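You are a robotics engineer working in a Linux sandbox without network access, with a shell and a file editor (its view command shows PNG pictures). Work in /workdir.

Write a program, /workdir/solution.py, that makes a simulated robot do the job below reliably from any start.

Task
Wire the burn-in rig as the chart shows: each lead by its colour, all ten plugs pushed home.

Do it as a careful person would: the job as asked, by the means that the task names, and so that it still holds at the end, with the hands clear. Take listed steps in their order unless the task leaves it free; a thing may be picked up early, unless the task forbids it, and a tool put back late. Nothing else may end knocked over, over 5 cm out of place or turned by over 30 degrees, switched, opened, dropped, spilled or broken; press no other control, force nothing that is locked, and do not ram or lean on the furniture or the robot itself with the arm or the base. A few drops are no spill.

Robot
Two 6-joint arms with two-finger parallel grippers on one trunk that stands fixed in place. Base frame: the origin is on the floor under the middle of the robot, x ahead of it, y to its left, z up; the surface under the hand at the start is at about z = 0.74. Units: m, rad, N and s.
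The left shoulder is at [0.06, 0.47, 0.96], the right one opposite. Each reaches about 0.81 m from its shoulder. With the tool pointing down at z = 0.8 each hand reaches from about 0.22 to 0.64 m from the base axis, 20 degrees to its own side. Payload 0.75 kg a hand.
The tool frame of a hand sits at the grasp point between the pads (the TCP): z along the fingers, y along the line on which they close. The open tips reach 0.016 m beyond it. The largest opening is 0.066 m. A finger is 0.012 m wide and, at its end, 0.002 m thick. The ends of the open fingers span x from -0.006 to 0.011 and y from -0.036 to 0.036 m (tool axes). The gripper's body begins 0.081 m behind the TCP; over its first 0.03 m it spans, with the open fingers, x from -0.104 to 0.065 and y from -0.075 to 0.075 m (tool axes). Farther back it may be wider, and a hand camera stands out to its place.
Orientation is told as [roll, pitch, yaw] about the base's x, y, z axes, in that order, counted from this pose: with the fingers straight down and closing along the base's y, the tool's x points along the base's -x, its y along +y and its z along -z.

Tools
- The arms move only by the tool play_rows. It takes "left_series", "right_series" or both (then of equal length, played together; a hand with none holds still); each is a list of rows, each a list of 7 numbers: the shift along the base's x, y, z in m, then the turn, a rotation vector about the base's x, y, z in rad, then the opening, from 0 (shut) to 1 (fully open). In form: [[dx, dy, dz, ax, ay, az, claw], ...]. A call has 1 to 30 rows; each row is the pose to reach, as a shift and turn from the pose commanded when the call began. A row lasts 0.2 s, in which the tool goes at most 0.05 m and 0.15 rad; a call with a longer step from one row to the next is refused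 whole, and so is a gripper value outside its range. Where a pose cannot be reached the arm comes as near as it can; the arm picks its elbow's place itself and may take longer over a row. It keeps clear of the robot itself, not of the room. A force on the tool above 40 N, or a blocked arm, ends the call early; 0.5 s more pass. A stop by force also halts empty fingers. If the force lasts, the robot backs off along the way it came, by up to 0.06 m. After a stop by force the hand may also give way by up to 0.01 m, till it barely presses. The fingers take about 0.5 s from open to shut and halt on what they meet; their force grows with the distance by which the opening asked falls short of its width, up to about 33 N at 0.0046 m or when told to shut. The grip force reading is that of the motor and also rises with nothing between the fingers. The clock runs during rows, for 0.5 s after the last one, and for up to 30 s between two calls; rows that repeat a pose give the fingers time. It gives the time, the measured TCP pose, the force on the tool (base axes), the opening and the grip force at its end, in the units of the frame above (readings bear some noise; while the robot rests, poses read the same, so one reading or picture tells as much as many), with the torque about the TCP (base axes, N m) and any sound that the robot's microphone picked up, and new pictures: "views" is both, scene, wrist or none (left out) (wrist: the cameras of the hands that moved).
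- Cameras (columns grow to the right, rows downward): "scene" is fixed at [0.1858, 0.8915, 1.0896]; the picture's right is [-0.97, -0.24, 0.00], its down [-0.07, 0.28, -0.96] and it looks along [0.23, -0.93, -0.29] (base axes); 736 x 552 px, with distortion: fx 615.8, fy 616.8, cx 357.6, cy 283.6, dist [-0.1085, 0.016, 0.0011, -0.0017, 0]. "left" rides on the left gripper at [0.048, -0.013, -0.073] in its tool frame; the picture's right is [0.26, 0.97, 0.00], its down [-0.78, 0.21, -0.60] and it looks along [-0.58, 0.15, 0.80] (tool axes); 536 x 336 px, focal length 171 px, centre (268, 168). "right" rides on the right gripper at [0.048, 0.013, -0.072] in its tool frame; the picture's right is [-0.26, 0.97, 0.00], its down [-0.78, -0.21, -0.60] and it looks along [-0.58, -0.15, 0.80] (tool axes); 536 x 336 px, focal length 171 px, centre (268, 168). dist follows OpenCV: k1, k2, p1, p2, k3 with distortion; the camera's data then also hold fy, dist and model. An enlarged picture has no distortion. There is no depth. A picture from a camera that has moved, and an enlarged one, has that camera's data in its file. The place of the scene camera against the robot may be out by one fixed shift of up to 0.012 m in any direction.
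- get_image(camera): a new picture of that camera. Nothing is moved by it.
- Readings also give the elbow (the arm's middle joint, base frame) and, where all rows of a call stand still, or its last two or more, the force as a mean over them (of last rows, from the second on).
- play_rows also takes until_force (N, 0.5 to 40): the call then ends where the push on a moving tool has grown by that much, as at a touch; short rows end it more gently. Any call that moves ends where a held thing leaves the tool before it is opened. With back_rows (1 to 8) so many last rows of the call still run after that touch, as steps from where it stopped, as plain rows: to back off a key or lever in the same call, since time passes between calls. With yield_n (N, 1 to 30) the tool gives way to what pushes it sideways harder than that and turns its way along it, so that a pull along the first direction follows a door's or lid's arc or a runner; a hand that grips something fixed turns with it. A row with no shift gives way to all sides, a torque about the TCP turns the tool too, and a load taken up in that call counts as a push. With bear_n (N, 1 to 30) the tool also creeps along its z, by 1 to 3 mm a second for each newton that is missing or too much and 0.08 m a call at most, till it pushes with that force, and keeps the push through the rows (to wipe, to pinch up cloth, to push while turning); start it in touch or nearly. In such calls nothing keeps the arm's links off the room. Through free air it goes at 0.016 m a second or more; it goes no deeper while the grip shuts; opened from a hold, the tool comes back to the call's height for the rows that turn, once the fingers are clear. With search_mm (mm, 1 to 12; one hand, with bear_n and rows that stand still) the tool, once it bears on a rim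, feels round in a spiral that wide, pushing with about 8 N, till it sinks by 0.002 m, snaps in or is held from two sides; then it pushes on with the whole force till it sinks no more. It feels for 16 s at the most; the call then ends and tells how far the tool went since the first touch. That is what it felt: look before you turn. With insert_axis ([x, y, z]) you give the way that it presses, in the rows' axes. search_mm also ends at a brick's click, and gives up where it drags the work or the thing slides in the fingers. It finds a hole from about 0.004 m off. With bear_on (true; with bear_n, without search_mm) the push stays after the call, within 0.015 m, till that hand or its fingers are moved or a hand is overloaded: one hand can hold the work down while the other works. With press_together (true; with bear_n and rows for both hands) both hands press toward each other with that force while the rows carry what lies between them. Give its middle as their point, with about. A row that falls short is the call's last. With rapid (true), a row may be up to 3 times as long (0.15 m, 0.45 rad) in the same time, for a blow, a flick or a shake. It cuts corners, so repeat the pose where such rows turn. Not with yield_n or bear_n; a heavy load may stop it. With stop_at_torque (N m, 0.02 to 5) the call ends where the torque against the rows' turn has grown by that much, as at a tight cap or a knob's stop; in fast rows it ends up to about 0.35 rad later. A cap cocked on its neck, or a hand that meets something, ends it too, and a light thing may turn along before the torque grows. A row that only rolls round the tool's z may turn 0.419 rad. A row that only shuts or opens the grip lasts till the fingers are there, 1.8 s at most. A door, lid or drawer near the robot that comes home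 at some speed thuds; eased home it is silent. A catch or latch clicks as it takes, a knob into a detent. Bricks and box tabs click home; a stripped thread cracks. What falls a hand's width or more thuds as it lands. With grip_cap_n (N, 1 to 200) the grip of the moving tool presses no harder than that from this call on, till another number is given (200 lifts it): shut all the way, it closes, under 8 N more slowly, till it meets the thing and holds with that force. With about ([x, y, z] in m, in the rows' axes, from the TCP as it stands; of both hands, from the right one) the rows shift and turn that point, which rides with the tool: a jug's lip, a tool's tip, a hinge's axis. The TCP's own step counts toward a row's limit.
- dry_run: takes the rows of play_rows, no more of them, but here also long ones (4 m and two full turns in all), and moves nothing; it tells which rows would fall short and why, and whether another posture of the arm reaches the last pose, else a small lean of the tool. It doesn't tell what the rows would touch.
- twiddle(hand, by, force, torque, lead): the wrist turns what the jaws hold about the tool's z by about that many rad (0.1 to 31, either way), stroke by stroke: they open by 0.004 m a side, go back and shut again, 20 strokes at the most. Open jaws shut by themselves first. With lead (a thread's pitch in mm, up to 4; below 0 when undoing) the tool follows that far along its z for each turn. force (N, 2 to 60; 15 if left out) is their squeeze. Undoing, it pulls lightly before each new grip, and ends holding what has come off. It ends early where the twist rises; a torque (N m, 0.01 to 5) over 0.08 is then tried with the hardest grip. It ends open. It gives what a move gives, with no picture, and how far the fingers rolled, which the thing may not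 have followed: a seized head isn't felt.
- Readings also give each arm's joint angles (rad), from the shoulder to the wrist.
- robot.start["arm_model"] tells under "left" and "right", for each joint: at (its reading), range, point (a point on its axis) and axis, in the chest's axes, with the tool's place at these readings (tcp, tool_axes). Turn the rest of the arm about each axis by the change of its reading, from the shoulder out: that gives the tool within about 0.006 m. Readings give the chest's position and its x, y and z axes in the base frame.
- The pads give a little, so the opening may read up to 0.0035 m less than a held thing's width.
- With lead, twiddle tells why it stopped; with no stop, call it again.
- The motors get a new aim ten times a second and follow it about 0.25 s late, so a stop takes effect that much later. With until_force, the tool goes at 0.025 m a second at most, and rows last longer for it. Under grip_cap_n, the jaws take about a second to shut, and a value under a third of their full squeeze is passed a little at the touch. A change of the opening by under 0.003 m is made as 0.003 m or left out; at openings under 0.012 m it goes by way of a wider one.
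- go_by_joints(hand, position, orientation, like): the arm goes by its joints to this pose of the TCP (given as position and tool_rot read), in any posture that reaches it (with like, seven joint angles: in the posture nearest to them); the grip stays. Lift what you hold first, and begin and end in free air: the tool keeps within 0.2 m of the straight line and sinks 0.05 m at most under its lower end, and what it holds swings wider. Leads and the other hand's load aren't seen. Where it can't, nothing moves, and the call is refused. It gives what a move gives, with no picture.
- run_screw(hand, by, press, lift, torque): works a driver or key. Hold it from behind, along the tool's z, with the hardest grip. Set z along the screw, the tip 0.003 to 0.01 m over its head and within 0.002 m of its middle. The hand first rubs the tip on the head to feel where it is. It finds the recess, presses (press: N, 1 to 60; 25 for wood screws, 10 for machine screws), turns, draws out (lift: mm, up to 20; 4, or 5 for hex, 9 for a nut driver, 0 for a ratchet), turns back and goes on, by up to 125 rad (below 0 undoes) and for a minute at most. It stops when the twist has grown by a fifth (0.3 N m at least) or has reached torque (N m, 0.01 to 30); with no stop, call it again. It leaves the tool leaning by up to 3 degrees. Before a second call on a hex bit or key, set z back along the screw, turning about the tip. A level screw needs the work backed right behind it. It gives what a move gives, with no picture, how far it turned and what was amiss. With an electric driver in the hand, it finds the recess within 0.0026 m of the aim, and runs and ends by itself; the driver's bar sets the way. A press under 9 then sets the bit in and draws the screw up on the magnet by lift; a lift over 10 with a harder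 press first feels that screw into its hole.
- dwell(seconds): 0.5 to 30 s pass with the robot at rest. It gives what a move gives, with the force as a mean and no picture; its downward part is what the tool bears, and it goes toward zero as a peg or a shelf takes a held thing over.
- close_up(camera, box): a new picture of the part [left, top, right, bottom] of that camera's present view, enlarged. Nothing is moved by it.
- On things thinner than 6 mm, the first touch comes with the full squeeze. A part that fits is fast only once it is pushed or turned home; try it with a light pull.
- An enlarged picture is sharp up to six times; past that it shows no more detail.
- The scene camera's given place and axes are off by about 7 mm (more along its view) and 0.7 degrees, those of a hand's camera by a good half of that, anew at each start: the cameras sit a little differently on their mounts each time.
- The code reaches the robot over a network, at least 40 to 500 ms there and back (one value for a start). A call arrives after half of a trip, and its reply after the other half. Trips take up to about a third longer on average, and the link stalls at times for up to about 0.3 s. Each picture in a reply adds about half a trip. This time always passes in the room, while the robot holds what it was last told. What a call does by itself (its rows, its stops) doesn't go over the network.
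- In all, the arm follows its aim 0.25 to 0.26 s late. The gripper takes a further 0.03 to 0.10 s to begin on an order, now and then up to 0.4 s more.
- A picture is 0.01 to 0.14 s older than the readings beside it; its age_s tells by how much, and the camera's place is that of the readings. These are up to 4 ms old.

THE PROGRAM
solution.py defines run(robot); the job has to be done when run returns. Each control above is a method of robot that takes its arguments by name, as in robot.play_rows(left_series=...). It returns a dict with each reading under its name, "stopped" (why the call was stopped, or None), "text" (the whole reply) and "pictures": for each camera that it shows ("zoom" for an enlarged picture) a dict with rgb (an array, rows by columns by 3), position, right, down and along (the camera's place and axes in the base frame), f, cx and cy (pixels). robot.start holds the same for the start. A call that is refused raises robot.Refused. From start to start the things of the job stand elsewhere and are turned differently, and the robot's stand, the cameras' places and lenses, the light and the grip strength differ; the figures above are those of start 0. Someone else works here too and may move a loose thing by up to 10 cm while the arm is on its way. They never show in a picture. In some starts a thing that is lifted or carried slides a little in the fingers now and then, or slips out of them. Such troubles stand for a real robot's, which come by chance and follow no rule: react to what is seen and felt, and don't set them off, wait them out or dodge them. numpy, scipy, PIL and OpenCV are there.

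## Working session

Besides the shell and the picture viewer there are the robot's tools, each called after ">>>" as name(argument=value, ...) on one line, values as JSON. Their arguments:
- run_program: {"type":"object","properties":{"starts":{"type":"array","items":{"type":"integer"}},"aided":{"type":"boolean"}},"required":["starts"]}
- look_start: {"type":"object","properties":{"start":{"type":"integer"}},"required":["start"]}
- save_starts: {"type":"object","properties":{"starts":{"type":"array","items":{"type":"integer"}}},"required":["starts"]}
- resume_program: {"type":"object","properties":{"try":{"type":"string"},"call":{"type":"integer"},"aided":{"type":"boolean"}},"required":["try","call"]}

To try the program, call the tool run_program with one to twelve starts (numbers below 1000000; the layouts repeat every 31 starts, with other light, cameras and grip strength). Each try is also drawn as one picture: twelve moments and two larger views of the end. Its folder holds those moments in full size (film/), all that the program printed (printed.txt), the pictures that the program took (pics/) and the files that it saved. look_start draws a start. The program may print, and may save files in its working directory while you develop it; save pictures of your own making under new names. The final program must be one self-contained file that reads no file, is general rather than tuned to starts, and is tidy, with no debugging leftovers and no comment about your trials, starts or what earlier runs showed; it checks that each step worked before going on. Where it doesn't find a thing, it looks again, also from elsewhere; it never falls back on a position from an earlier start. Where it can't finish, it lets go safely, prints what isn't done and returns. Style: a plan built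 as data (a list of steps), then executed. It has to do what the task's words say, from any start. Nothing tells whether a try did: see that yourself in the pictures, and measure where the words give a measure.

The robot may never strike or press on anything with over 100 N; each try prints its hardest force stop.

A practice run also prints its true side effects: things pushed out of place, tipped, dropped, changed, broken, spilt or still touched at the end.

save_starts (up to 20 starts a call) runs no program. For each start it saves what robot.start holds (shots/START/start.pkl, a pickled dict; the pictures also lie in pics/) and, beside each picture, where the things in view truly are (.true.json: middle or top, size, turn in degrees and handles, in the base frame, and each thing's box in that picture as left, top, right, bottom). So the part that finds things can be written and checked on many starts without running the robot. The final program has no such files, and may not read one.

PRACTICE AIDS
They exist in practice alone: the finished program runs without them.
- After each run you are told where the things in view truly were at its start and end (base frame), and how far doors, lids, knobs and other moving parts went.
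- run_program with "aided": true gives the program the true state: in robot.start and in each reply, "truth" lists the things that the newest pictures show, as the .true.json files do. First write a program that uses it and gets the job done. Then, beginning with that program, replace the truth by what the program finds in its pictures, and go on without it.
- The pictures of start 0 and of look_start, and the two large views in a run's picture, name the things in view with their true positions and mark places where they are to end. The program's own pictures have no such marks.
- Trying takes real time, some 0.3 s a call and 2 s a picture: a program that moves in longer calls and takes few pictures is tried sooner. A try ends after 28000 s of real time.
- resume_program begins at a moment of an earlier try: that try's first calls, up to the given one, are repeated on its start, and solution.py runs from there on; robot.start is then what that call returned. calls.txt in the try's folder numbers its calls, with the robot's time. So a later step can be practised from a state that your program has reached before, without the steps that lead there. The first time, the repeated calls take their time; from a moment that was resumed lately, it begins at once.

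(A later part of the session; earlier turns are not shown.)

View /workdir/v/t.png

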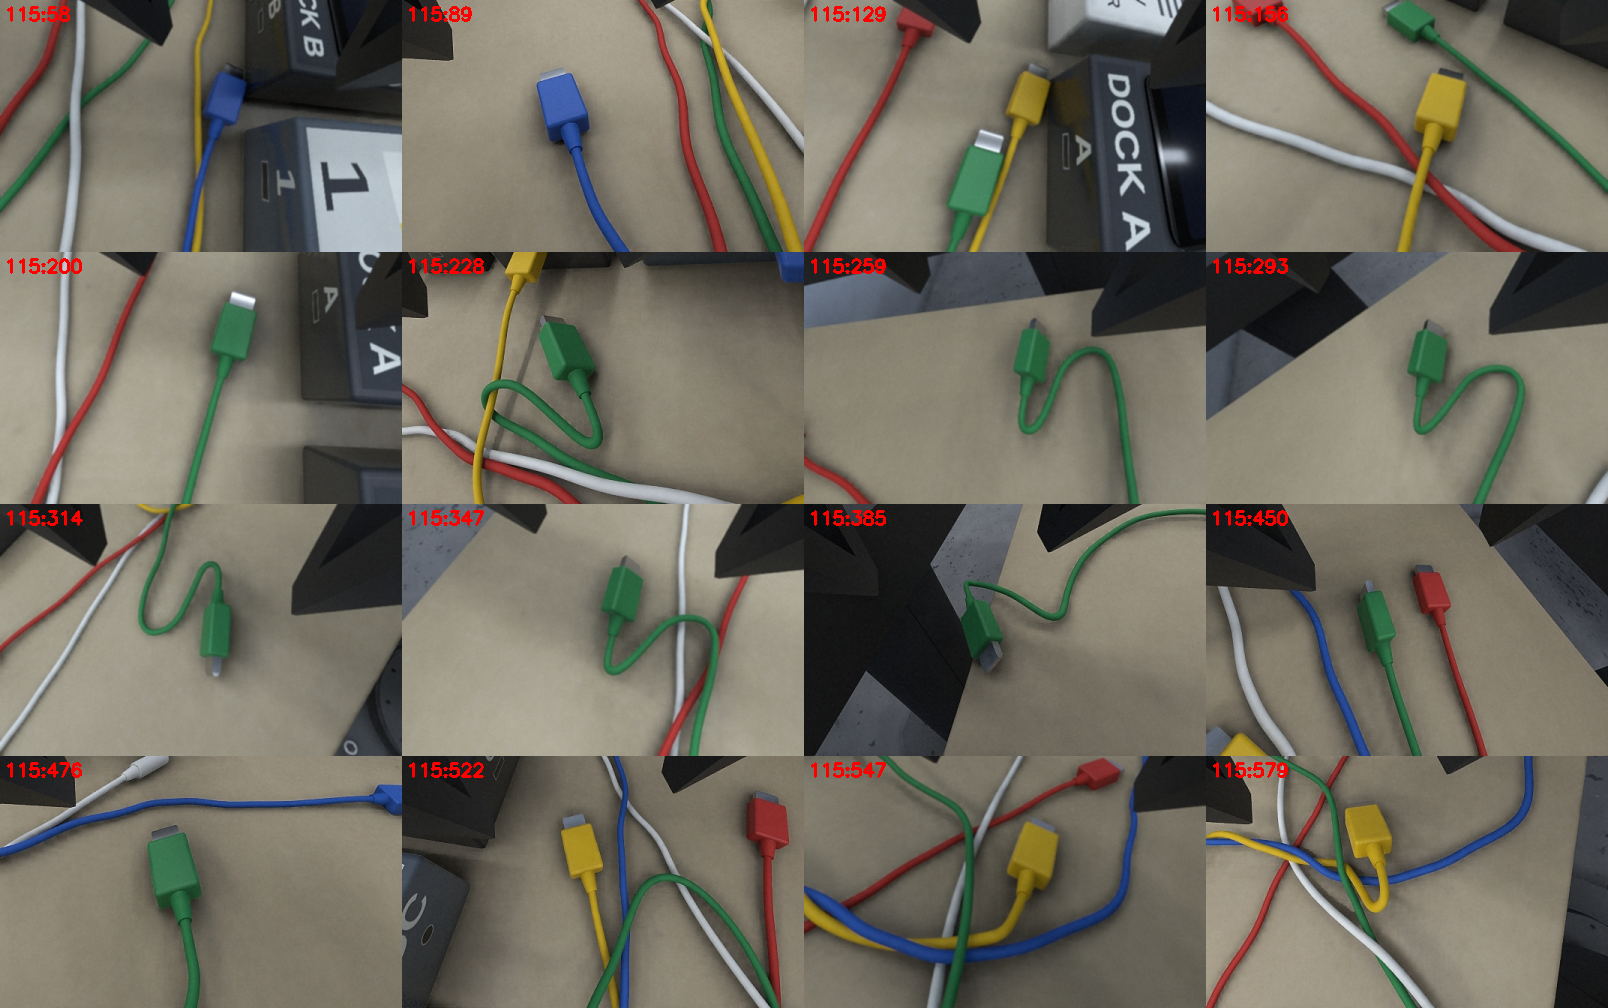

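```bash
cd /workdir && wc -l src/*.py && cat dev.sh tools/build.py && cat src/g_plan.py
```

```text
   182 src/a_base.py
   206 src/b_rig.py
   269 src/c_arm.py
    61 src/d_hand.py
   147 src/e_plug.py
   152 src/f_find.py
    81 src/fb_chart.py
   292 src/g_plan.py
   486 src/h_job.py
    59 src/z_run.py
  1935 total
cd /workdir && python tools/build.py solution.py src/[a-y]*.py tools/rec.py src/z_run.py tools/wrap.py && python -c "import solution"
import sys,re,glob
# usage: build.py out file...
out=sys.argv[1]; parts=[]
for f in sys.argv[2:]:
    t=open(f).read(); t=re.sub(r'^from [a-z]{1,2}_\w+ import \*\n','',t,flags=re.M); parts.append(t.strip('\n'))
open(out,'w').write('\n\n\n'.join(parts)+'\n')
from fb_chart import *
# ---------------------------------------------------------------- choosing grips and places

TOE, HEEL = FINGER_OUTLINE[1:3] * [MM, 0, MM]
STAND_FRONT, STAND_TOP, SHOULDER_RADIUS = 0.175, 0.843, 0.108
SEATED = np.array([-2.0, 0, 1.0]) * MM
# How far the finger tips reach past a plug's axis: for a firm hold, and to stay above cords that lie beside it.
DEEP, SHALLOW = 8.5 * MM, 1.5 * MM
STEEPEST = 0.75
# How much wider than a plug the fingers open, and what each choice costs.
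MARGINS = ((12 * MM, 0), (7 * MM, 1.5))


def seated_frame(socket):
    return pose(socket_place(socket) + SEATED)


def corners(low, high, counts=(2, 2, 2)):
    return np.stack(np.meshgrid(*map(np.linspace, low, high, counts)), -1).reshape(-1, 3)


GRIPPER_BODY = corners([-0.104, -0.075, -0.14], [0.065, 0.075, -0.081], (5, 5, 3))
CAMERA_BODY = corners([-0.015] * 3, [0.015] * 3)


def hand_points(arm, gap):
    """Points on the fingers, and on the gripper's body and the camera, in the tool's frame."""
    heights = np.array([0, 8, 16, 26, 36, 46, 58, 72]) * MM
    front, rear, _, outer = finger_bounds(heights)
    fingers = [np.c_[x, side * (gap / 2 + np.minimum(outer, 27.5 * MM)), 16.5 * MM - heights]
               for x in (front, (front + rear) / 2, rear) for side in (1, 0, -1)]
    return np.concatenate(fingers), np.r_[GRIPPER_BODY, arm.seat[:3, 3] + CAMERA_BODY]


def from_stand(arm, points):
    """How far points in the base frame keep from the robot's stand and from the shoulders on it."""
    x, y, z = points.T
    from_shoulder = np.hypot(x - arm.points[1, 0], abs(y) - abs(arm.points[1, 1]))
    return min(np.maximum(x - STAND_FRONT, z - STAND_TOP).min(),
               np.maximum(from_shoulder - SHOULDER_RADIUS, abs(z - 0.9) - 0.1).min())


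def clearance(arm, tool, gap, sockets):
    """How far the hand is from the table, the boxes, the plugs in these sockets, and the robot's own stand."""
    fingers, body = hand_points(arm, gap)
    points = carry(tool, np.r_[fingers, body])
    boxes = [([0, RIG_ENDS[0], -1], [0.2, RIG_ENDS[1], RIG_TOP + 2 * MM])]
    boxes += [(socket_place(name) - [0.045, 0.01, 0.006], socket_place(name) + [0, 0.01, 0.007]) for name in sockets]
    return min(*(np.maximum(low - points, points - high).max(1).min() for low, high in boxes),
               from_stand(arm, carry(inverse(arm.base), points)), 10 * (points[len(fingers):, 2].min() - 7 * MM))


def allowed(arm, tool, gap):
    """Whether the robot, which keeps clear of itself by its own readings, lets the hand go to a pose that it reaches."""
    read = arm.chain(arm.joints_for(tool))[2]
    return from_stand(arm, carry(read, np.concatenate(hand_points(arm, gap)))) > 4.5 * MM


def at_ease(arm, tool, bend=0.22):
    """Whether the arm reaches the pose with its wrist bent by at least so much, and with room in its other joints."""
    joints = arm.joints_for(tool, slack=bend / 2)
    return joints is not None and joints[4] > bend and abs(joints[3]) < 1.6


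def turns_short(arm, start, end):
    """Whether the joints' ranges let the hand turn the short way round between two poses that it reaches."""
    change = arm.joints_for(end, exact=False) - arm.joints_for(start, exact=False)
    return abs(arm.axes[0, 2] * change[0] + arm.sign * change[5]) < math.pi + 0.2


def upward(tool):
    """The steepest way up between the fingers."""
    return unit(Z - tool[:3, 1] * tool[2, 1])


def tips_above(tool, gap, floor):
    """The pose, drawn up as far as keeps the finger tips from lying much beyond the floor."""
    tips = carry(tool, [tip + side * (gap / 2 + 2 * MM) * Y for tip in (TOE, HEEL) for side in (1, -1)])
    lowest = floor + 3 * MM if floor else -3 * MM
    return shifted(tool, upward(tool) * max(0, lowest - tips[:, 2].min()) / upward(tool)[2])


class Grip:
    """A way to take a plug so far behind its front: the hand leaning along it, perhaps reversed, and rolled about it."""

    def __init__(self, arm, plug, cost, width, margin, back, lean, flip=0.0, roll=0.0, reach=DEEP, past=0.0, direct=False):
        self.arm, self.width, self.opening, self.roll, self.reach, self.past = arm, width, width + margin, roll, reach, past
        self.direct, self.kind, self.posture = direct, (arm.side, back, flip, reach, direct), (arm.side, flip)
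        self.info = (arm.side, 'direct' if direct else 'relay', back / MM, lean, flip, roll, margin / MM, reach / MM)  # DEV
        axes = tool_axes(flip, lean)
        toe, heel = axes @ TOE, axes @ HEEL
        deepest = plug.frame @ pose(axes=turn(roll * X)) @ pose(
            [-back, 0, -reach - min(toe[2], heel[2])] - (toe + heel) / 2 * [1, 1, 0], axes)
        self.tool = tips_above(deepest, self.opening, plug.floor)
        self.frame = inverse(plug.frame) @ self.tool
        self.depth = reach - np.linalg.norm(self.tool[:3, 3] - deepest[:3, 3])
        self.cost = cost + 900 * max(0, min(reach, 5 * MM) - self.depth)

    def laying(self, frame):
        """The tool's pose for laying the plug down at this frame, rolled so far past flat if the hand can be."""
        for steepest in np.linspace(STEEPEST, 0, 4):
            unrolled = pose(axes=turn((np.clip(self.roll + self.past, -steepest, steepest) - self.roll) * X))
            tool = tips_above(frame @ unrolled @ self.frame, self.opening, 0)
            if carry(tool, GRIPPER_BODY)[:, 2].min() > 10 * MM:
                break
        return tool


def direct_grips(arms, plug):
    """The grips that can put the plug in straight away."""
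    for arm, (margin, tight), back, lean in itertools.product(
            arms if abs(plug.roll) < 0.9 else (), MARGINS, (14 * MM, 11 * MM, 19 * MM), (0.45, 0.55, 0.35, 0.62, 0.27, 0.2)):
        yield Grip(arm, plug, tight + 8 * abs(lean - 0.44) + 300 * abs(back - 14 * MM),
                   2 * plug.shape.half_width, margin, back, lean, direct=True)


def moving_grips(arms, plug, moved):
    """The grips, on the body's sides or faces or on the sleeve, that can only move the plug to a better place.

    A plug that is tilted though it has been moved is kept so by its cord.  It is to be rolled past flat, which
    takes a grip on the sleeve.
    """
    shape, edge_on, past = plug.shape, -math.copysign(math.pi / 2, plug.roll), -plug.roll * moved
    holds = [(2 * half, back, base + slant, reach, 10 * abs(slant) + 100 * abs(back - 14 * MM) + 2 * (reach < DEEP)
              + (22 if moved else 11) * max(0, abs(base + past) - STEEPEST))
             for half, base in ((shape.half_width, 0), (shape.half_height, edge_on))
             for reach in (DEEP, SHALLOW) for back in (14 * MM, 7 * MM, 21 * MM) for slant in (0, 0.11, -0.11, 0.2, -0.2)]
    holds += [(6 * MM, back, tilt - plug.roll, DEEP, 100 * back + 22 * max(0, abs(tilt - plug.roll + past) - STEEPEST))
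              for back in (39 * MM, 50 * MM) for tilt in (0, 0.2, -0.2, 0.32, -0.32, 0.43, -0.43, 0.55, -0.55)]
    for arm, (margin, tight), flip, lean, (width, back, roll, reach, cost) in itertools.product(
            arms, MARGINS, (0, math.pi), (0.0, 0.2, 0.4), holds):
        tilt = abs(plug.roll + roll)
        if tilt < STEEPEST:
            yield Grip(arm, plug, 8 + cost + tight + flip / 4 + lean + 3 * tilt + 30 * max(0, tilt - 0.39),
                       width, margin, back, lean + plug.pitch * math.cos(flip) / 2, flip, roll, reach, past)


def cord_grips(arms, stretches, end, anchor):
    """The grips on stretches of a cord, the cheaper the nearer they are to its end."""
    for stretch, arm, flip, lean, roll in itertools.product(
            stretches, arms, (0, math.pi), (0, 0.35), (0, 0.2, -0.2, 0.35, -0.35, 0.48, -0.48)):
        distance = np.linalg.norm(stretch.middle - end)
        if distance > 0.04 and np.linalg.norm(stretch.middle - anchor) > 0.09:
            grip = Grip(arm, stretch, 30 * distance + lean + 30 * roll ** 2, 3 * MM, 13 * MM, -MIDDLE[0], lean, flip, roll)
            grip.kind = tuple(np.round(stretch.middle / 0.04))
            yield grip


def crowding(clutter, grip):
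    """How much of other leads lies where the fingers come down and close, from 0 to 1."""
    half = grip.opening / 2 + 3 * MM
    points = np.mgrid[-3 * MM:12 * MM:MM, -half:half:MM, TOE[2]:1].reshape(3, -1).T
    weights = np.where((abs(points[:, 1]) < grip.width / 2) | (grip.reach == DEEP), 1, 0.2)
    return min(1.0, sample(clutter, cells(carry(grip.tool, points))[None])[0] @ weights / 30)


def can_insert(arm, frame, gap, socket, taken, room=2.5 * MM, bend=0.22):
    """Whether a hand whose pose in the plug's frame is this one can push it into the socket."""
    tool = seated_frame(socket) @ frame
    return (clearance(arm, tool, gap, taken) > room
            and at_ease(arm, shifted(tool, 5 * MM * X), bend) and at_ease(arm, shifted(tool, -45 * MM * X), bend))


class Errand:
    """One plug's way to its socket: chooses grips and places, and remembers those that have been tried."""

    def __init__(self, arms, colour, socket, taken):
        self.arms, self.colour, self.socket, self.taken = arms, colour, socket, taken
        self.failed_grips, self.failed_arms, self.tried_places = [], [], []

    def penalty(self, grip):
        return 4 * self.failed_grips.count(grip.kind) + 2.5 * grip.direct * self.failed_arms[-2:].count(grip.arm)

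    def inserts(self, grip):
        return can_insert(grip.arm, grip.frame, grip.width + 8 * MM, self.socket, self.taken)

    def leads_home(self, grip, tool):
        return turns_short(grip.arm, tool, seated_frame(self.socket) @ grip.frame)

    def best_grip(self, choices, clutter, posture=None):
        """The cheapest of the grips that can be made, with a preference for this posture; or None."""
        rated = []
        for grip in choices:
            room = clearance(grip.arm, grip.tool, grip.opening, self.taken)
            if room > -1 * MM and grip.depth > -1.5 * MM:
                rated.append((grip.cost + self.penalty(grip) + 18 * crowding(clutter, grip)
                              + 1500 * max(0, 5 * MM - room) - 2 * (grip.posture == posture), grip))
        for cost, grip in sorted(rated, key=lambda pair: pair[0]):
            if (at_ease(grip.arm, grip.tool, 0.2) and allowed(grip.arm, grip.tool, grip.opening)
                    and (not grip.direct or self.inserts(grip) and self.leads_home(grip, grip.tool))):
                trace('grip', grip.info, cost, grip.depth / MM)  # DEV
                return grip
        return None

    def best_place(self, plug, grip, clutter, bend, anchor, tether):
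        """A clear place where this grip can lay the plug and from which it can go into the socket, or None.

        It lies no farther than the tether from the anchor, the lead's other end.  Places are preferred that don't fold
        the cord, and that still do when it draws the plug back and round toward its root, the part of it that stays
        where it is.  A tilt that has outlasted a move comes from a kink.  A mild one is put up with; one that keeps the
        plug on its side is bent back, by turning the plug against it.
        """
        root, tilt = plug.middle - 0.2 * attitude(plug.heading + bend)[:, 0], abs(plug.roll)
        kinked = bool(self.tried_places) and 0.3 < tilt < 1.15
        counter = math.copysign(1.3, bend) * (bool(self.tried_places) and tilt >= 1.15)
        roll = kinked * np.clip(plug.roll, -STEEPEST, STEEPEST)
        height = PLUG_HEIGHT + 6 * MM * abs(roll)
        laid = Plug(self.colour, plug_frame(height * Z, attitude(0, 0, roll)))
        direct = [choice for choice in direct_grips(self.arms, laid) if self.inserts(choice)]
        direct = [choice for choice in direct if choice.cost < min(other.cost for other in direct) + 1.5 + kinked]

        @functools.cache
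        def next_cost(x, y, heading):
            frame = plug_frame([x, y, height], attitude(heading, 0, roll))
            return next((self.penalty(choice) for choice in sorted(direct, key=self.penalty)
                         if clearance(choice.arm, frame @ choice.frame, choice.opening, self.taken) > 8 * MM
                         and at_ease(choice.arm, frame @ choice.frame) and self.leads_home(choice, frame @ choice.frame)),
                        24 if kinked else 12)

        def strain(middle, heading):
            return wrapped(heading - heading_of(middle - root) + kinked * bend - counter)

        def rough_cost(middle, heading):
            move, chord, fold = np.linalg.norm(middle - plug.middle), np.linalg.norm(middle - root), abs(strain(middle, heading))
            return (60 * float(sample(crowd, cells(middle)[None, None])[0, 0]) + 10 * move + 30 * (move < 0.035)
                    + 100 * max(0, np.linalg.norm(middle - anchor) - tether) + 15 * max(0, 0.19 + 0.06 * tilt - chord)
                    + 4 * abs(middle[1] - socket_place(self.socket)[1]) + 0.6 * abs(wrapped(heading - counter)) + (0.8 + 2 * tilt) * fold
                    + 8 * max(0, fold - 1.1) + 25 * max(0, (plug.middle - middle) @ unit(plug.middle - root) - 0.06)
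                    + sum(4 * (np.linalg.norm(middle - place) < 0.06) for place in self.tried_places)
                    + sum(4 * (middle[0] > -0.13 and abs(middle[1] - socket_place(name)[1]) < 0.03) for name in self.taken))

        crowd, best = cv2.blur(clutter, (31, 31)) + cv2.blur(clutter, (61, 61)), (math.inf, None)
        places = itertools.product(np.mgrid[-0.24:-0.055:0.015, -0.45:0.55:0.015, PLUG_HEIGHT:1].reshape(3, -1).T,
                                   np.radians(np.arange(-150, 181, 30) if counter else np.arange(-135, 181, 45)))
        for cost, middle, heading in sorted(((rough_cost(*place), *place) for place in places), key=lambda entry: entry[0])[:2000]:
            frame = plug_frame(middle, attitude(heading))
            tool = grip.laying(frame)
            if cost >= best[0]:
                break
            if (clearance(grip.arm, tool, grip.opening, self.taken) > 10 * MM and at_ease(grip.arm, tool, 0.2)
                    and turns_short(grip.arm, grip.tool, tool)):
                sprung = middle + unit(plug.middle - middle) * min(0.04, np.linalg.norm(plug.middle - middle) / 2)
                swung = heading - np.clip(strain(middle, heading), -0.9, 0.9)
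                cost += sum(weight * next_cost(*np.round(place[:2] / 0.015) * 0.015, round((way - counter) / 0.2) * 0.2)
                            for weight, place, way in ((0.5, middle, heading), (0.3, middle, swung), (0.2, sprung, swung)))
                best = min(best, (cost, frame), key=lambda entry: entry[0])
        trace('place', best[0], best[1] is not None and (carry(best[1], MIDDLE) / MM, math.degrees(heading_of(best[1][:3, 0]))))  # DEV
        return best[1]


def tugging_place(grip, end, anchor, taken):
    """Where to draw a gripped cord so that its end follows toward the middle of the table, and where that gets to."""
    held, best = inverse(grip.frame), (math.inf, None, end)
    start = carry(grip.tool @ held, MIDDLE)
    for length, way in itertools.product(np.linspace(0.06, 0.24, 7), np.radians(np.arange(0, 360, 15))):
        shift = length * attitude(way)[:, 0]
        place, tool = start + shift, shifted(grip.tool, shift)
        drawn = max(0, np.linalg.norm(place - end) - np.linalg.norm(start - end) - 0.02)
        stretched = max(0, np.linalg.norm(place - anchor) - np.linalg.norm(start - anchor))
        reached = end + drawn * unit(place - end)
        cost = 6 * max(0, abs(reached[0] + 0.12) - 0.05) - min(drawn, 0.07) + 3 * stretched + 0.3 * (length + abs(place[0] + 0.11))
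        if cost < best[0] and clearance(grip.arm, tool, grip.opening, taken) > 10 * MM and at_ease(grip.arm, tool, 0.2):
            best = cost, tool @ held, reached
    return best[1:]


def wiring_order(chart, plugs):
    """The (colour, socket, plug) to work through, so that no plug gets buried, dragged or pushed off the table."""
    jobs = []
    for colour, sockets in chart.items():
        sockets = sorted(sockets, key=SOCKETS.get)
        ends = sorted((plug for plug in plugs if plug.colour == colour), key=lambda plug: plug.middle[1])
        if len(ends) < len(sockets):
            nearest = min(sockets, key=lambda name: sum(abs(socket_place(name)[1] - end.middle[1]) for end in ends))
            ends = [ends[0] if ends and name == nearest else None for name in sockets]
        jobs += [(colour, socket, plug) for socket, plug in zip(sockets, ends)]

    def cost(job):
        colour, socket, plug = job
        if plug is None:
            return 1000
        mouth, others = socket_place(socket), [other for _, _, other in jobs if other not in (plug, None)]
        buried = sum(other.middle[0] > -0.11 and abs(other.middle[1] - mouth[1]) < 0.055 for other in others)
        drag = sum(max(0, np.linalg.norm(mouth - other.middle) - np.linalg.norm(plug.middle - other.middle))
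                   for other in others if other.colour == colour)
        at_risk = carry(plug.frame, 0.08 * X)[0] < TABLE_EDGE
        return 10 * buried + 100 * drag - 20 * plug.middle[0] - 100 * at_risk

    order = []
    while jobs:
        order.append(jobs.pop(int(np.argmin([cost(job) for job in jobs]))))
    return order
```

```bash
cd /workdir && cat src/h_job.py | head -c 29000
```

```text
from g_plan import *
# ---------------------------------------------------------------- the job

CLEAR_HEIGHT = 0.14
CARRY_HEIGHT = 0.085
SNAG_FORCE = 24
# A plug that jams in its socket comes free when it is rocked, so all but the first pushes rock it a little.
ROCKS = 0.05 * np.array([Y, -Y, X, -X, Z, -Z])
PUSHES = [*zip((4, 8, 12, 15), np.zeros((4, 3))), *zip(np.linspace(16, 33, 18), itertools.cycle(ROCKS))]
PLUG_BOX = corners([-0.05, -0.022, -0.012], [0.02, 0.022, 0.012])


def viewpoint(arm, target, distance, heading, lean):
    """The tool's pose for which the target lies amid the part of the picture that the fingers leave clear."""
    axes = tool_axes(heading, lean)
    return pose(target - axes @ (arm.seat[:3, 3] + distance * unit(np.array([-0.16, 0, 1]))), axes)


def raised(frame, height):
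    return shifted(frame, max(0, height - frame[2, 3]) * Z)


class Job:
    def __init__(self, robot):
        self.arms = [Arm(robot, side) for side in ('left', 'right')]
        self.calibration = Calibration(self.arms)
        self.busy = None
        self.chart, self.seated, self.plugs = {}, {}, []
        self.cords = {colour: np.zeros(MAP_SIZE, np.float32) for colour in TINTS}
        self.fresh = np.zeros(MAP_SIZE, bool)

    # ------------------------------------------------------------ moving about

    def park(self, arm):
        arm.travel(arm.base @ pose([0.33, 0.45 * arm.sign, 1.0], tool_axes(0, 0.4)),
                   rise=CLEAR_HEIGHT - arm.tool[2, 3] if arm is self.busy else 0)
        self.busy = None if arm is self.busy else self.busy
        return True

    def withdraw(self, arm):
        if arm.opening == 0:
            self.set_free(arm, min(FULL_GAP, arm.gap + 8 * MM))
        return self.park(arm)

    def go(self, arm, target, height=CLEAR_HEIGHT, pace=0.04):
        """Rise, go across and come down to the target, once the other arm is out of the way; a load stops at a snag."""
        if self.busy not in (None, arm):
            self.park(self.busy)
        self.busy, start = arm, arm.tool
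        while height < 0.2:
            step = step_between(raised(start, height), raised(target, height))
            if all(clearance(arm, nudged(raised(start, height), part * step), max(arm.gap, arm.opening), self.seated) > 5 * MM
                   for part in np.linspace(0, 1, 12)):
                break
            height += 0.015
        guard = {'until_force': SNAG_FORCE} if arm.opening == 0 else {}
        return arm.travel(raised(target, height), target, rise=height - start[2, 3], pace=pace, **guard)

    def lower(self, arm, target):
        """Come down between the fingers to the target or to a touch; how far above the target the tool then is."""
        up = upward(target)
        arm.settle(shifted(target, 17 * MM * up), 0.8 * MM, 6)
        for _ in range(6):
            miss = step_between(arm.tool, target)
            above = -miss[:3] @ up
            if above < 1 * MM:
                break
            depth, force = (above - 4 * MM, 12) if above > 9 * MM else (above + 1.5 * MM, 4)
            free = arm.shift(0.6 * (miss + slide(above * up)) - slide(depth * up), 5 * MM, rest=0, until_force=force)
            if arm.force[2] > 8 or not free and (arm.tool - target)[:3, 3] @ up > above - 1 * MM:
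                break
        return (arm.tool - target)[:3, 3] @ up

    # ------------------------------------------------------------ knowing where the hands are

    def sight(self, arm, pictures):
        """Correct the calibration by the rig's print in these pictures."""
        pivot = arm.tool[:3, 3]
        unhidden = past_fingers(arm.seat, arm.gap, carry(inverse(arm.camera), RIG_EDGES[0]))
        camera, information, share = sight_rig(pictures, arm.camera, pivot, self.calibration.doubt(arm, pivot), unhidden)
        trace('sight', share, step_between(arm.camera, camera, pivot) / MM)  # DEV
        if share > 0.55:
            self.calibration.add_sighting(arm, camera, information, pivot)
        return share > 0.55

    def find_camera(self, arm):
        """Measure how the camera sits on the hand, from the fingers in its picture."""
        for y in (0.25, 0.35, 0.15):
            self.go(arm, arm.base @ pose([0.33, y * arm.sign, 0.86], tool_axes(1.3 * arm.sign, -0.1)), 0)
            views = []
            for gap in (20 * MM, FULL_GAP):
                arm.grip(gap)
                views.append((arm.look(), arm.gap))
            seat, information, agreeing = find_seat(views, arm.stated_seat)
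            trace('seat', agreeing, step_between(arm.stated_seat, seat) / MM)  # DEV
            if agreeing > 100:
                self.calibration.add_seat(arm, seat, loosened(information, 2))
                return True
        return False

    def find_rig(self, arm):
        """Find the rig by the source's label, then sight its print from several sides."""
        pivot, doubt = np.array([0.03, 0, RIG_TOP]), np.diag(np.array([0.004, 0.004, 0.008, 0.035, 0.035, 0.025]) ** 2)
        for y, distance, lean in ((0.02, 0.3, 0.5), (0.1, 0.34, 0.4), (-0.06, 0.36, 0.55)):
            self.go(arm, arm.base @ viewpoint(arm, np.array([0.52, y * arm.sign, 0.8]), distance, 0, lean), 0)
            wide, in_base = arm.look(), inverse(arm.base) @ arm.camera
            rig, _ = search_rig(wide, in_base)
            pictures = [wide, arm.zoom(carry(arm.base @ rig, corners([0, -0.11, 0.03], [0.11, 0.11, RIG_TOP])))]
            camera, share = inverse(rig) @ in_base, 0.0
            for _ in range(3):
                unhidden = past_fingers(arm.seat, arm.gap, carry(inverse(camera), RIG_EDGES[0]))
                camera, information, share = sight_rig(pictures, camera, pivot, doubt, unhidden)
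            trace('lock', share)  # DEV
            if share > 0.75:
                break
        else:
            return False
        if not self.calibration.sightings:
            self.calibration.place_rig(rig)
        self.calibration.add_sighting(arm, camera, loosened(information, 25), pivot)
        sighted = 0
        for y, distance, heading, lean in ((0.03, 0.17, -0.3, 0.6), (0.25, 0.16, 0.1, 0.5), (0.2, 0.2, 0.9, 0.3)):
            self.go(arm, viewpoint(arm, np.array([0, y * arm.sign, 0.045]), distance, heading * arm.sign, lean), 0)
            sighted += self.sight(arm, [arm.look()])
        return sighted >= 2

    # ------------------------------------------------------------ looking for plugs

    def free_plugs(self, view, floor):
        """The plugs in a view that lie on this floor, leaving out those that are home."""
        eye = view.camera[:3, 3]
        return [plug for plug in find_plugs(view, list(TINTS), floor) if not any(
            np.linalg.norm(np.cross(socket_place(socket) + MIDDLE - eye, unit(plug.middle - eye))) < 0.012
            for socket, colour in self.seated.items() if colour == plug.colour)]

    def look_down(self, y, x=0.355, on_boxes=False):
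        """Look at a strip of the table from above, and note the plugs and cords in it."""
        target = np.array([x, np.clip(carry(inverse(self.arms[0].base), y * Y)[1], -0.55, 0.55), TABLE])
        arm = self.busy if self.busy and abs(target[1]) < 0.06 else self.arms[int(target[1] < 0)]
        arm.opening = FULL_GAP
        self.go(arm, arm.base @ viewpoint(arm, target, 0.42, 1.57 * arm.sign, -0.16))
        picture = arm.zoom(carry(arm.base, target + np.outer([-0.2, 0.2], X) + 0.08 * on_boxes * X))
        self.sight(arm, [picture])
        view = View(arm, picture)
        maps, seen = table_maps(view)
        for colour, strength in maps.items():
            self.cords[colour][seen] = strength[seen] > 0.6
        self.fresh |= seen
        plugs = self.free_plugs(view, 0.0) + (self.free_plugs(view, RIG_TOP) if on_boxes else [])
        for plug in plugs:
            self.plugs = [known for known in self.plugs if known.colour != plug.colour
                          or np.linalg.norm(known.middle - plug.middle) > 0.03] + [plug]
        return plugs

    def sweep(self, ys, enough, **options):
        for y in ys:
            if enough():
                break
            self.look_down(y, **options)

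    def survey(self, arm):
        """Look over the arm's half of the table."""
        middle = carry(arm.base, [0.355, 0, TABLE])[1]
        self.sweep(middle + arm.sign * np.array([0.05, 0.18, 0.31, 0.44]), lambda: False)
        return True

    def find(self, colour, count):
        """Search the whole table, and then the boxes' tops, until so many free plugs of the colour are known."""
        def enough():
            return sum(plug.colour == colour for plug in self.plugs) >= count

        side = self.busy.sign if self.busy else 1
        self.sweep(side * np.arange(0.55, -0.56, -0.11), enough, x=0.39, on_boxes=True)
        self.sweep(side * np.arange(-0.5, 0.51, 0.125), enough, x=0.3)
        return enough()

    def complete_survey(self):
        return all([self.find(colour, 2) for colour in self.chart])

    def open_work(self):
        """The (colour, socket, plug) of the plugs that are not yet home, in the order of work."""
        if self.seated:
            for colour, sockets in self.chart.items():
                self.plugs = [plug for plug in self.plugs if plug.colour != colour]
                self.find(colour, sum(socket not in self.seated for socket in sockets))
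        return wiring_order({colour: [socket for socket in sockets if socket not in self.seated]
                             for colour, sockets in self.chart.items()}, self.plugs)

    def locate(self, colour, place):
        """The free plug of this colour that lies nearest the place where it was last seen, or None."""
        self.plugs = [plug for plug in self.plugs if plug.colour != colour]
        if place is not None:
            for shift in (0, 0.1, -0.1):
                self.look_down(place[1] + shift, on_boxes=place[2] > 0.05)
                near = [plug for plug in self.plugs if plug.colour == colour and np.linalg.norm(plug.middle - place) < 0.15]
                if near:
                    return min(near, key=lambda plug: np.linalg.norm(plug.middle - place))
        self.find(colour, 2 - list(self.seated.values()).count(colour))
        return min((plug for plug in self.plugs if plug.colour == colour), default=None,
                   key=lambda plug: 0 if place is None else np.linalg.norm(plug.middle - place))

    def clutter(self, colour):
        return np.max([cord for other, cord in self.cords.items() if other != colour], 0)

    def measure_held(self, arm, colour, held):
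        """How the plug sits in the fingers, as its frame in the tool's, or None if it isn't made out.

        It may have slid or tipped between the pads, though a small slip is likelier; they keep it from turning aside.
        """
        guess = arm.tool @ held
        view = View(arm, arm.zoom(carry(guess, PLUG_BOX)))
        doubt = np.diag(np.square([2 * MM, 0.7 * MM, 2 * MM, 0.05 if shape_of(colour) is FLAT else 0.001, 0.1, 0.025]))
        best, score = None, 0.0
        for pitch, along, up in sorted(itertools.product((0, 0.25, -0.25, 0.5, -0.5), (0, 6, -6), (0, 5, -5)),
                                       key=lambda slip: np.abs(slip) @ [24, 1, 1.2]):
            slipped = guess @ nudged(np.eye(4), np.r_[along * MM, 0, up * MM, 0, pitch, 0], MIDDLE)
            frame, share = view.fit_plug(colour, slipped, doubt, 25)
            slip, aside = step_between(np.eye(4), inverse(guess) @ frame, MIDDLE), abs(frame[:3, 0] @ arm.tool[:3, 1])
            share -= 10 * np.linalg.norm(slip[:3]) + 0.4 * abs(slip[4]) + 4 * max(0, aside - 0.02)
            if share > score:
                best, score = frame, share
            if score > 0.72:
                break
        trace('held', score, best is not None and step_between(np.eye(4), inverse(guess) @ best) / MM)  # DEV
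        return inverse(arm.tool) @ best if score > 0.52 else None

    def at_socket(self, colour, socket):
        """Look at a socket from above; the plug that sticks in it, or None."""
        home, across = seated_frame(socket), carry(inverse(self.arms[0].base), socket_place(socket))[1]
        arm = self.busy if self.busy and abs(across) < 0.05 else self.arms[int(across < 0)]
        arm.opening = FULL_GAP
        doubt = np.diag(np.square([2 * MM, MM, MM, 0.03, 0.06, 0.06]))
        for lean in (0.1, 0.4):
            self.go(arm, viewpoint(arm, carry(home, MIDDLE), 0.2, 0, lean), 0.12)
            view = View(arm, arm.zoom(carry(home, PLUG_BOX)))
            frame, share = max((view.fit_plug(colour, shifted(home, -out * X), doubt) for out in (0, 5 * MM)),
                               key=lambda fit: fit[1])
            trace('at socket', socket, share, step_between(home, frame) / MM)  # DEV
            if share > 0.65 and (abs(frame[:3, 3] - home[:3, 3]) < [10 * MM, 3 * MM, 5 * MM]).all():
                return Plug(colour, frame, share)
        return None

    def check(self, colour, socket):
        """Whether the plug that snapped into this socket is still home."""
        plug = self.at_socket(colour, socket) if socket in self.seated else None
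        if plug is None or plug.frame[0, 3] < SEATED[0] - 2.5 * MM:
            self.seated.pop(socket, None)
        return socket in self.seated

    # ------------------------------------------------------------ the chart

    def look_at_chart(self, arm, region):
        """Find the chart in this region, then read what an enlarged picture shows of it."""
        picture = arm.zoom(region)
        layouts = [(len(chart_labels(picture, *layout)), layout[1]) for layout in chart_layouts(picture)]
        if not layouts:
            return {}
        outline = cv2.perspectiveTransform(CHART_OUTLINE[None], max(layouts, key=lambda layout: layout[0])[1])[0]
        picture = arm.zoom(carry(arm.camera, picture.rays(outline)))
        return max((chart_labels(picture, *layout) for layout in chart_layouts(picture)), key=len, default={})

    def read_chart(self, arm):
        """Read the chart from one place after another until two readings agree on each label, or on all but one."""
        votes = {place: collections.Counter() for place in itertools.product(TINTS, (0, 1))}
        arm.opening = FULL_GAP
        for (distance, lean), y in itertools.product(((0.5, 0.85), (0.44, 0.72), (0.5, 1.0)), (-0.03, 0.07, -0.13, 0.17, -0.23)):
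            middle = np.array([0.32, y, 0.115])
            self.go(arm, viewpoint(arm, middle, distance, -0.3 * arm.sign, lean), 0)
            for place, socket in self.look_at_chart(arm, middle + corners([-0.14, -0.3, -0.15], [0.1, 0.3, 0.12])).items():
                votes[place][socket] += 1
            named = {place: socket for place, count in votes.items() for socket, times in count.most_common(1) if times > 1}
            unnamed = [socket for socket in SOCKETS if socket not in named.values()]
            trace('chart', len(named), sum(map(len, votes.values())))  # DEV
            if len(unnamed) == len(votes) - len(named) <= 1:
                self.chart = {colour: [named.get((colour, end)) or unnamed[0] for end in (0, 1)] for colour in TINTS}
                return True
        return False

    # ------------------------------------------------------------ handling plugs

    def holds(self, arm, grip):
        """Whether the gap between the fingers suits the grip; the pads can close on a cord till there is none."""
        if grip.direct:
            return -2.5 * MM < arm.gap - grip.width < 1 * MM
        return 0.7 * grip.width - 3 * MM < arm.gap < grip.width + 2.5 * MM

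    def let_go(self, arm, opening):
        """Open the fingers so far, and draw back until they have room to open fully."""
        arm.grip(opening)
        ways = np.outer(np.linspace(0.03, 0.12, 7), unit(upward(arm.tool) - arm.tool[:3, 2]))
        arm.shift(slide(next((way for way in ways if clearance(arm, shifted(arm.tool, way), FULL_GAP, self.seated) > 5 * MM), ways[-1])))
        self.fresh[:] = False

    def set_free(self, arm, opening):
        """Let go of what is held, close to the table unless it is at a socket."""
        if arm.gap > 1 * MM and arm.tool[0, 3] < -0.035 and arm.tool[2, 3] > 0.025:
            arm.shift(slide((0.018 - arm.tool[2, 3]) * Z), 0.01, until_force=12)
        self.let_go(arm, opening)

    def look_closely(self, plug, grip):
        """Hover over the lying plug, turned for the grip, and see it anew; None if it is no longer there."""
        arm, axes = grip.arm, grip.tool[:3, :3]
        hover = pose(plug.middle + 0.085 * Z - 0.05 * axes[:, 2] * [1, 1, 0], axes)
        while clearance(arm, hover, FULL_GAP, self.seated) < 8 * MM and hover[2, 3] < 0.2:
            hover = shifted(hover, 0.01 * Z)
        arm.opening = FULL_GAP
        if not self.go(arm, hover):
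            return None
        seen = fit_lying_plug(View(arm, arm.zoom(carry(plug.frame, PLUG_BOX * [1.5, 2, 1]))), plug, (4, 2))
        trace('close', seen.share, (seen.middle - plug.middle) / MM, seen.middle[2] / MM, seen.heading - plug.heading, seen.pitch, seen.roll)  # DEV
        return seen if seen.share > 0.72 else None

    def pick(self, grip):
        """Take the plug with this grip; whether it is held.

        A rolled hand bears on the table a little, so that its lower finger stays down as it closes.
        """
        arm, up = grip.arm, upward(grip.tool)
        arm.grip(grip.opening)
        if not self.go(arm, shifted(grip.tool, 0.022 * up), grip.tool[2, 3] + 0.06, 0.02):
            self.let_go(arm, grip.opening)
            return False
        above = self.lower(arm, grip.tool)
        trace('lowered', step_between(grip.tool, arm.tool) / MM)  # DEV
        if above < max(3 * MM, grip.depth + 2 * MM):
            sink = min((grip.opening - grip.width) / 2 * abs(grip.tool[2, 1]) / up[2], grip.reach - grip.depth + above)
            if sink > 1.5 * MM:
                arm.shift(slide(-sink * up))
                arm.grip(grip.width + 6 * MM)
            grip.frame = grip.frame @ inverse(grip.tool) @ arm.tool
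            arm.grip(0)
            trace('gripped', arm.gap / MM, sink / MM, step_between(grip.tool, arm.tool) / MM)  # DEV
            if self.holds(arm, grip):
                return True
        self.let_go(arm, grip.opening)
        return False

    def lay_down(self, grip, frame, height=CARRY_HEIGHT):
        """Lay the held plug at this frame, or else back where it was; about where it then lies, also if it slips."""
        arm = grip.arm
        for target in ([] if frame is None else [grip.laying(frame)]) + [grip.tool]:
            if self.holds(arm, grip) and self.go(arm, shifted(target, 0.022 * upward(target)), height, 0.02):
                self.lower(arm, shifted(target, 2 * MM * Z))
                break
            height = 0
        trace('laid', arm.gap / MM, step_between(target, arm.tool) / MM)  # DEV
        place = carry(arm.tool @ inverse(grip.frame), MIDDLE) * [1, 1, 0]
        self.set_free(arm, grip.opening)
        return place

    def tug(self, errand, end):
        """Draw a lead by its cord so that the plug near this end comes out into the open; where to look for it then."""
        colour, anchor = errand.colour, self.other_end(errand.colour, end)
        if end is not None:
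            self.sweep(np.linspace(end[1], anchor[1], 4)[:3], lambda: False)
        stretches = cord_stretches(colour, self.cords[colour])
        if end is None and stretches:
            end = max((stretch.middle for stretch in stretches), key=lambda place: np.linalg.norm(place - anchor))
        grip = errand.best_grip(cord_grips(self.arms, stretches, end, anchor), self.clutter(colour))
        frame, reached = tugging_place(grip, end, anchor, self.seated) if grip else (None, end)
        trace('TUG', len(stretches), end, grip and (grip.tool[:3, 3] / MM, grip.info), frame is not None and frame[:3, 3] / MM, reached)  # DEV
        if frame is not None and self.pick(grip):
            self.lay_down(grip, frame, 0.045)
            errand.failed_grips.clear()
            return reached
        errand.failed_grips += [grip.kind] if grip else []
        return end

    def probe(self, arm, colour, held, home, tag):  # DEV
        pivot, wide = arm.tool[:3, 3], arm.look()  # DEV
        unhidden = past_fingers(arm.seat, arm.gap, carry(inverse(arm.camera), RIG_EDGES[0]))  # DEV
        camera, _, share = sight_rig([wide], arm.camera, pivot, np.diag(np.square([0.002] * 3 + [0.02] * 3)), unhidden)  # DEV
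        now = self.measure_held(arm, colour, held)  # DEV
        if now is not None: trace('PROBE', tag, share, 'flex', step_between(arm.camera, camera, pivot) / MM, 'plug', step_between(home, camera @ inverse(arm.seat) @ now) / MM)  # DEV

    def insert(self, grip, colour, socket):
        """Carry the held plug to the socket and push it home; whether it snapped in."""
        arm, home, nose = grip.arm, seated_frame(socket), shape_of(colour).nose_length
        held = inverse(grip.frame)
        ahead = unit(held[:3, 0] * [1, 0, 1])
        held = pose(held[:3, 3] * [1, 0, 1], np.c_[ahead, Y, np.cross(ahead, Y)])

        def before(distance, height=0.0):
            return shifted(home @ inverse(held), [-distance, 0, height])

        if not self.go(arm, before(0.045, 0.012), CARRY_HEIGHT, 0.025):
            return False
        for _ in range(3):
            for distance in (0.03, 0.018):
                self.sight(arm, [arm.look()])
                held = self.measure_held(arm, colour, held) if self.holds(arm, grip) else None
                if held is None:
                    return False
                grip.frame = inverse(held)
                if not can_insert(arm, grip.frame, grip.width + 4 * MM, socket, self.seated, -1 * MM, 0.08):
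                    trace('cannot', clearance(arm, home @ grip.frame, grip.width + 4 * MM, self.seated) / MM, arm.joints_for(home @ grip.frame))  # DEV
                    return False
                arm.settle(before(distance), 1.5 * MM)
            for distance in nose + np.array([6, 4, 2.5, 1.5, 0.5, -0.5, -1.5, -2.5, -3.5]) * MM:
                arm.shift(0.9 * step_between(arm.tool, before(distance)))
                trace('near', distance / MM, step_between(home, arm.tool @ held) / MM, arm.force)  # DEV
            entered = arm.tool[:3, 3]
            if arm.push(PUSHES, lambda: self.holds(arm, grip)
                        and (abs(arm.tool[:3, 3] - entered) < [14 * MM, 4 * MM, 4 * MM]).all()):
                trace('snap', step_between(home, arm.tool @ held) / MM)  # DEV
                return True
            trace('no snap', step_between(home, arm.tool @ held) / MM)  # DEV
            self.probe(arm, colour, held, home, 'out')  # DEV
            arm.shift(slide(-0.03 * X), 0.01)
        return False

    def other_end(self, colour, place):
        """Where the lead's other plug is, for one at this place; the middle of the table if that isn't known."""
        ends = [socket_place(name) for name, seated in self.seated.items() if seated == colour]
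        ends += [plug.middle for plug in self.plugs
                 if plug.colour == colour and (place is None or np.linalg.norm(plug.middle - place) > 0.03)]
        return ends[0] if ends else np.array([-0.12, 0, 0])

    def place_for(self, errand, plug, grip, looks):
        """Where to lay a plug that can't go straight into its socket, with so many fresh looks at the place."""
        anchor, bend = self.other_end(plug.colour, plug.middle), cord_bend(plug, self.cords[plug.colour])
        trace('bend', bend)  # DEV
        tether = max(0.3, np.linalg.norm(plug.middle - anchor), np.linalg.norm(socket_place(errand.socket) - anchor) + 0.06)
        for left in range(looks, -1, -1):
            frame = errand.best_place(plug, grip, self.clutter(plug.colour), bend, anchor, tether)
            if frame is None or not left or sample(np.uint8(self.fresh), cells(carry(frame, PLUG_BOX))[None]).all():
                return frame
            self.look_down(frame[1, 3])

    def choose_grip(self, errand, plug):
        """A grip on a lying plug, made out from close by with the hand turned for it, and the plug; or None."""
        posture = None
        for _ in range(4):
            grip = errand.best_grip([*direct_grips(self.arms, plug), *moving_grips(self.arms, plug, bool(errand.tried_places))],
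                                    self.clutter(plug.colour), posture)
            if grip is None or grip.posture == posture:
                return grip, plug
            if not grip.direct:
                self.place_for(errand, plug, grip, 2 * (posture is None))
            posture, seen = grip.posture, self.look_closely(plug, grip)
            if seen is None:
                trace('NOT PICKED', False)  # DEV
                errand.failed_grips.append(grip.kind)
                break
            plug = seen
        return None, plug

    def plug_in(self, colour, socket, place):
        """Bring the plug of this colour that was last seen at the place into the socket; whether it is home."""
        errand = Errand(self.arms, colour, socket, self.seated)
        errand.tried_places += getattr(self, 'hack', [])  # DEV
        for _ in range(12):
            trace('TRY', colour, socket)  # DEV
            near = place is not None and np.linalg.norm((place - socket_place(socket) - MIDDLE)[:2]) < 0.02
            sticking = self.at_socket(colour, socket) if near else None
            plug, grip = sticking or self.locate(colour, place), None
            if sticking:
                grip = errand.best_grip(direct_grips(self.arms, plug), np.zeros(MAP_SIZE))
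            elif plug and len(errand.failed_grips) % 4 < 3:
                grip, plug = self.choose_grip(errand, plug)
            place = plug.middle if plug else None
            if grip is None:
                trace('NO GRIP', plug and (plug.middle / MM, math.degrees(plug.heading), plug.pitch, plug.roll))  # DEV
                place = place if sticking else self.tug(errand, place)
                continue
            trace('GRIP', plug.middle / MM, math.degrees(plug.heading), plug.pitch, plug.roll, grip.info)  # DEV
            spot = None if grip.direct else self.place_for(errand, plug, grip, 0)
            if not (grip.direct or spot is not None) or not self.pick(grip):
                trace('NOT PICKED', True)  # DEV
                errand.failed_grips.append(grip.kind)
                continue
            if sticking:
                grip.arm.shift(slide(-0.03 * X), 0.01)
            if grip.direct and self.insert(grip, colour, socket):
                self.let_go(grip.arm, grip.width + 8 * MM)
                self.seated[socket] = colour
                trace('SEATED', socket)  # DEV
                return True
            if grip.direct:
                trace('INSERT FAILED', grip.arm.gap / MM)  # DEV
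                errand.failed_arms.append(grip.arm)
                spot = self.place_for(errand, plug, grip, 0) if self.holds(grip.arm, grip) else None
            place = self.lay_down(grip, spot)
            errand.tried_places.append(place)
            errand.failed_grips.clear()
        return False
```

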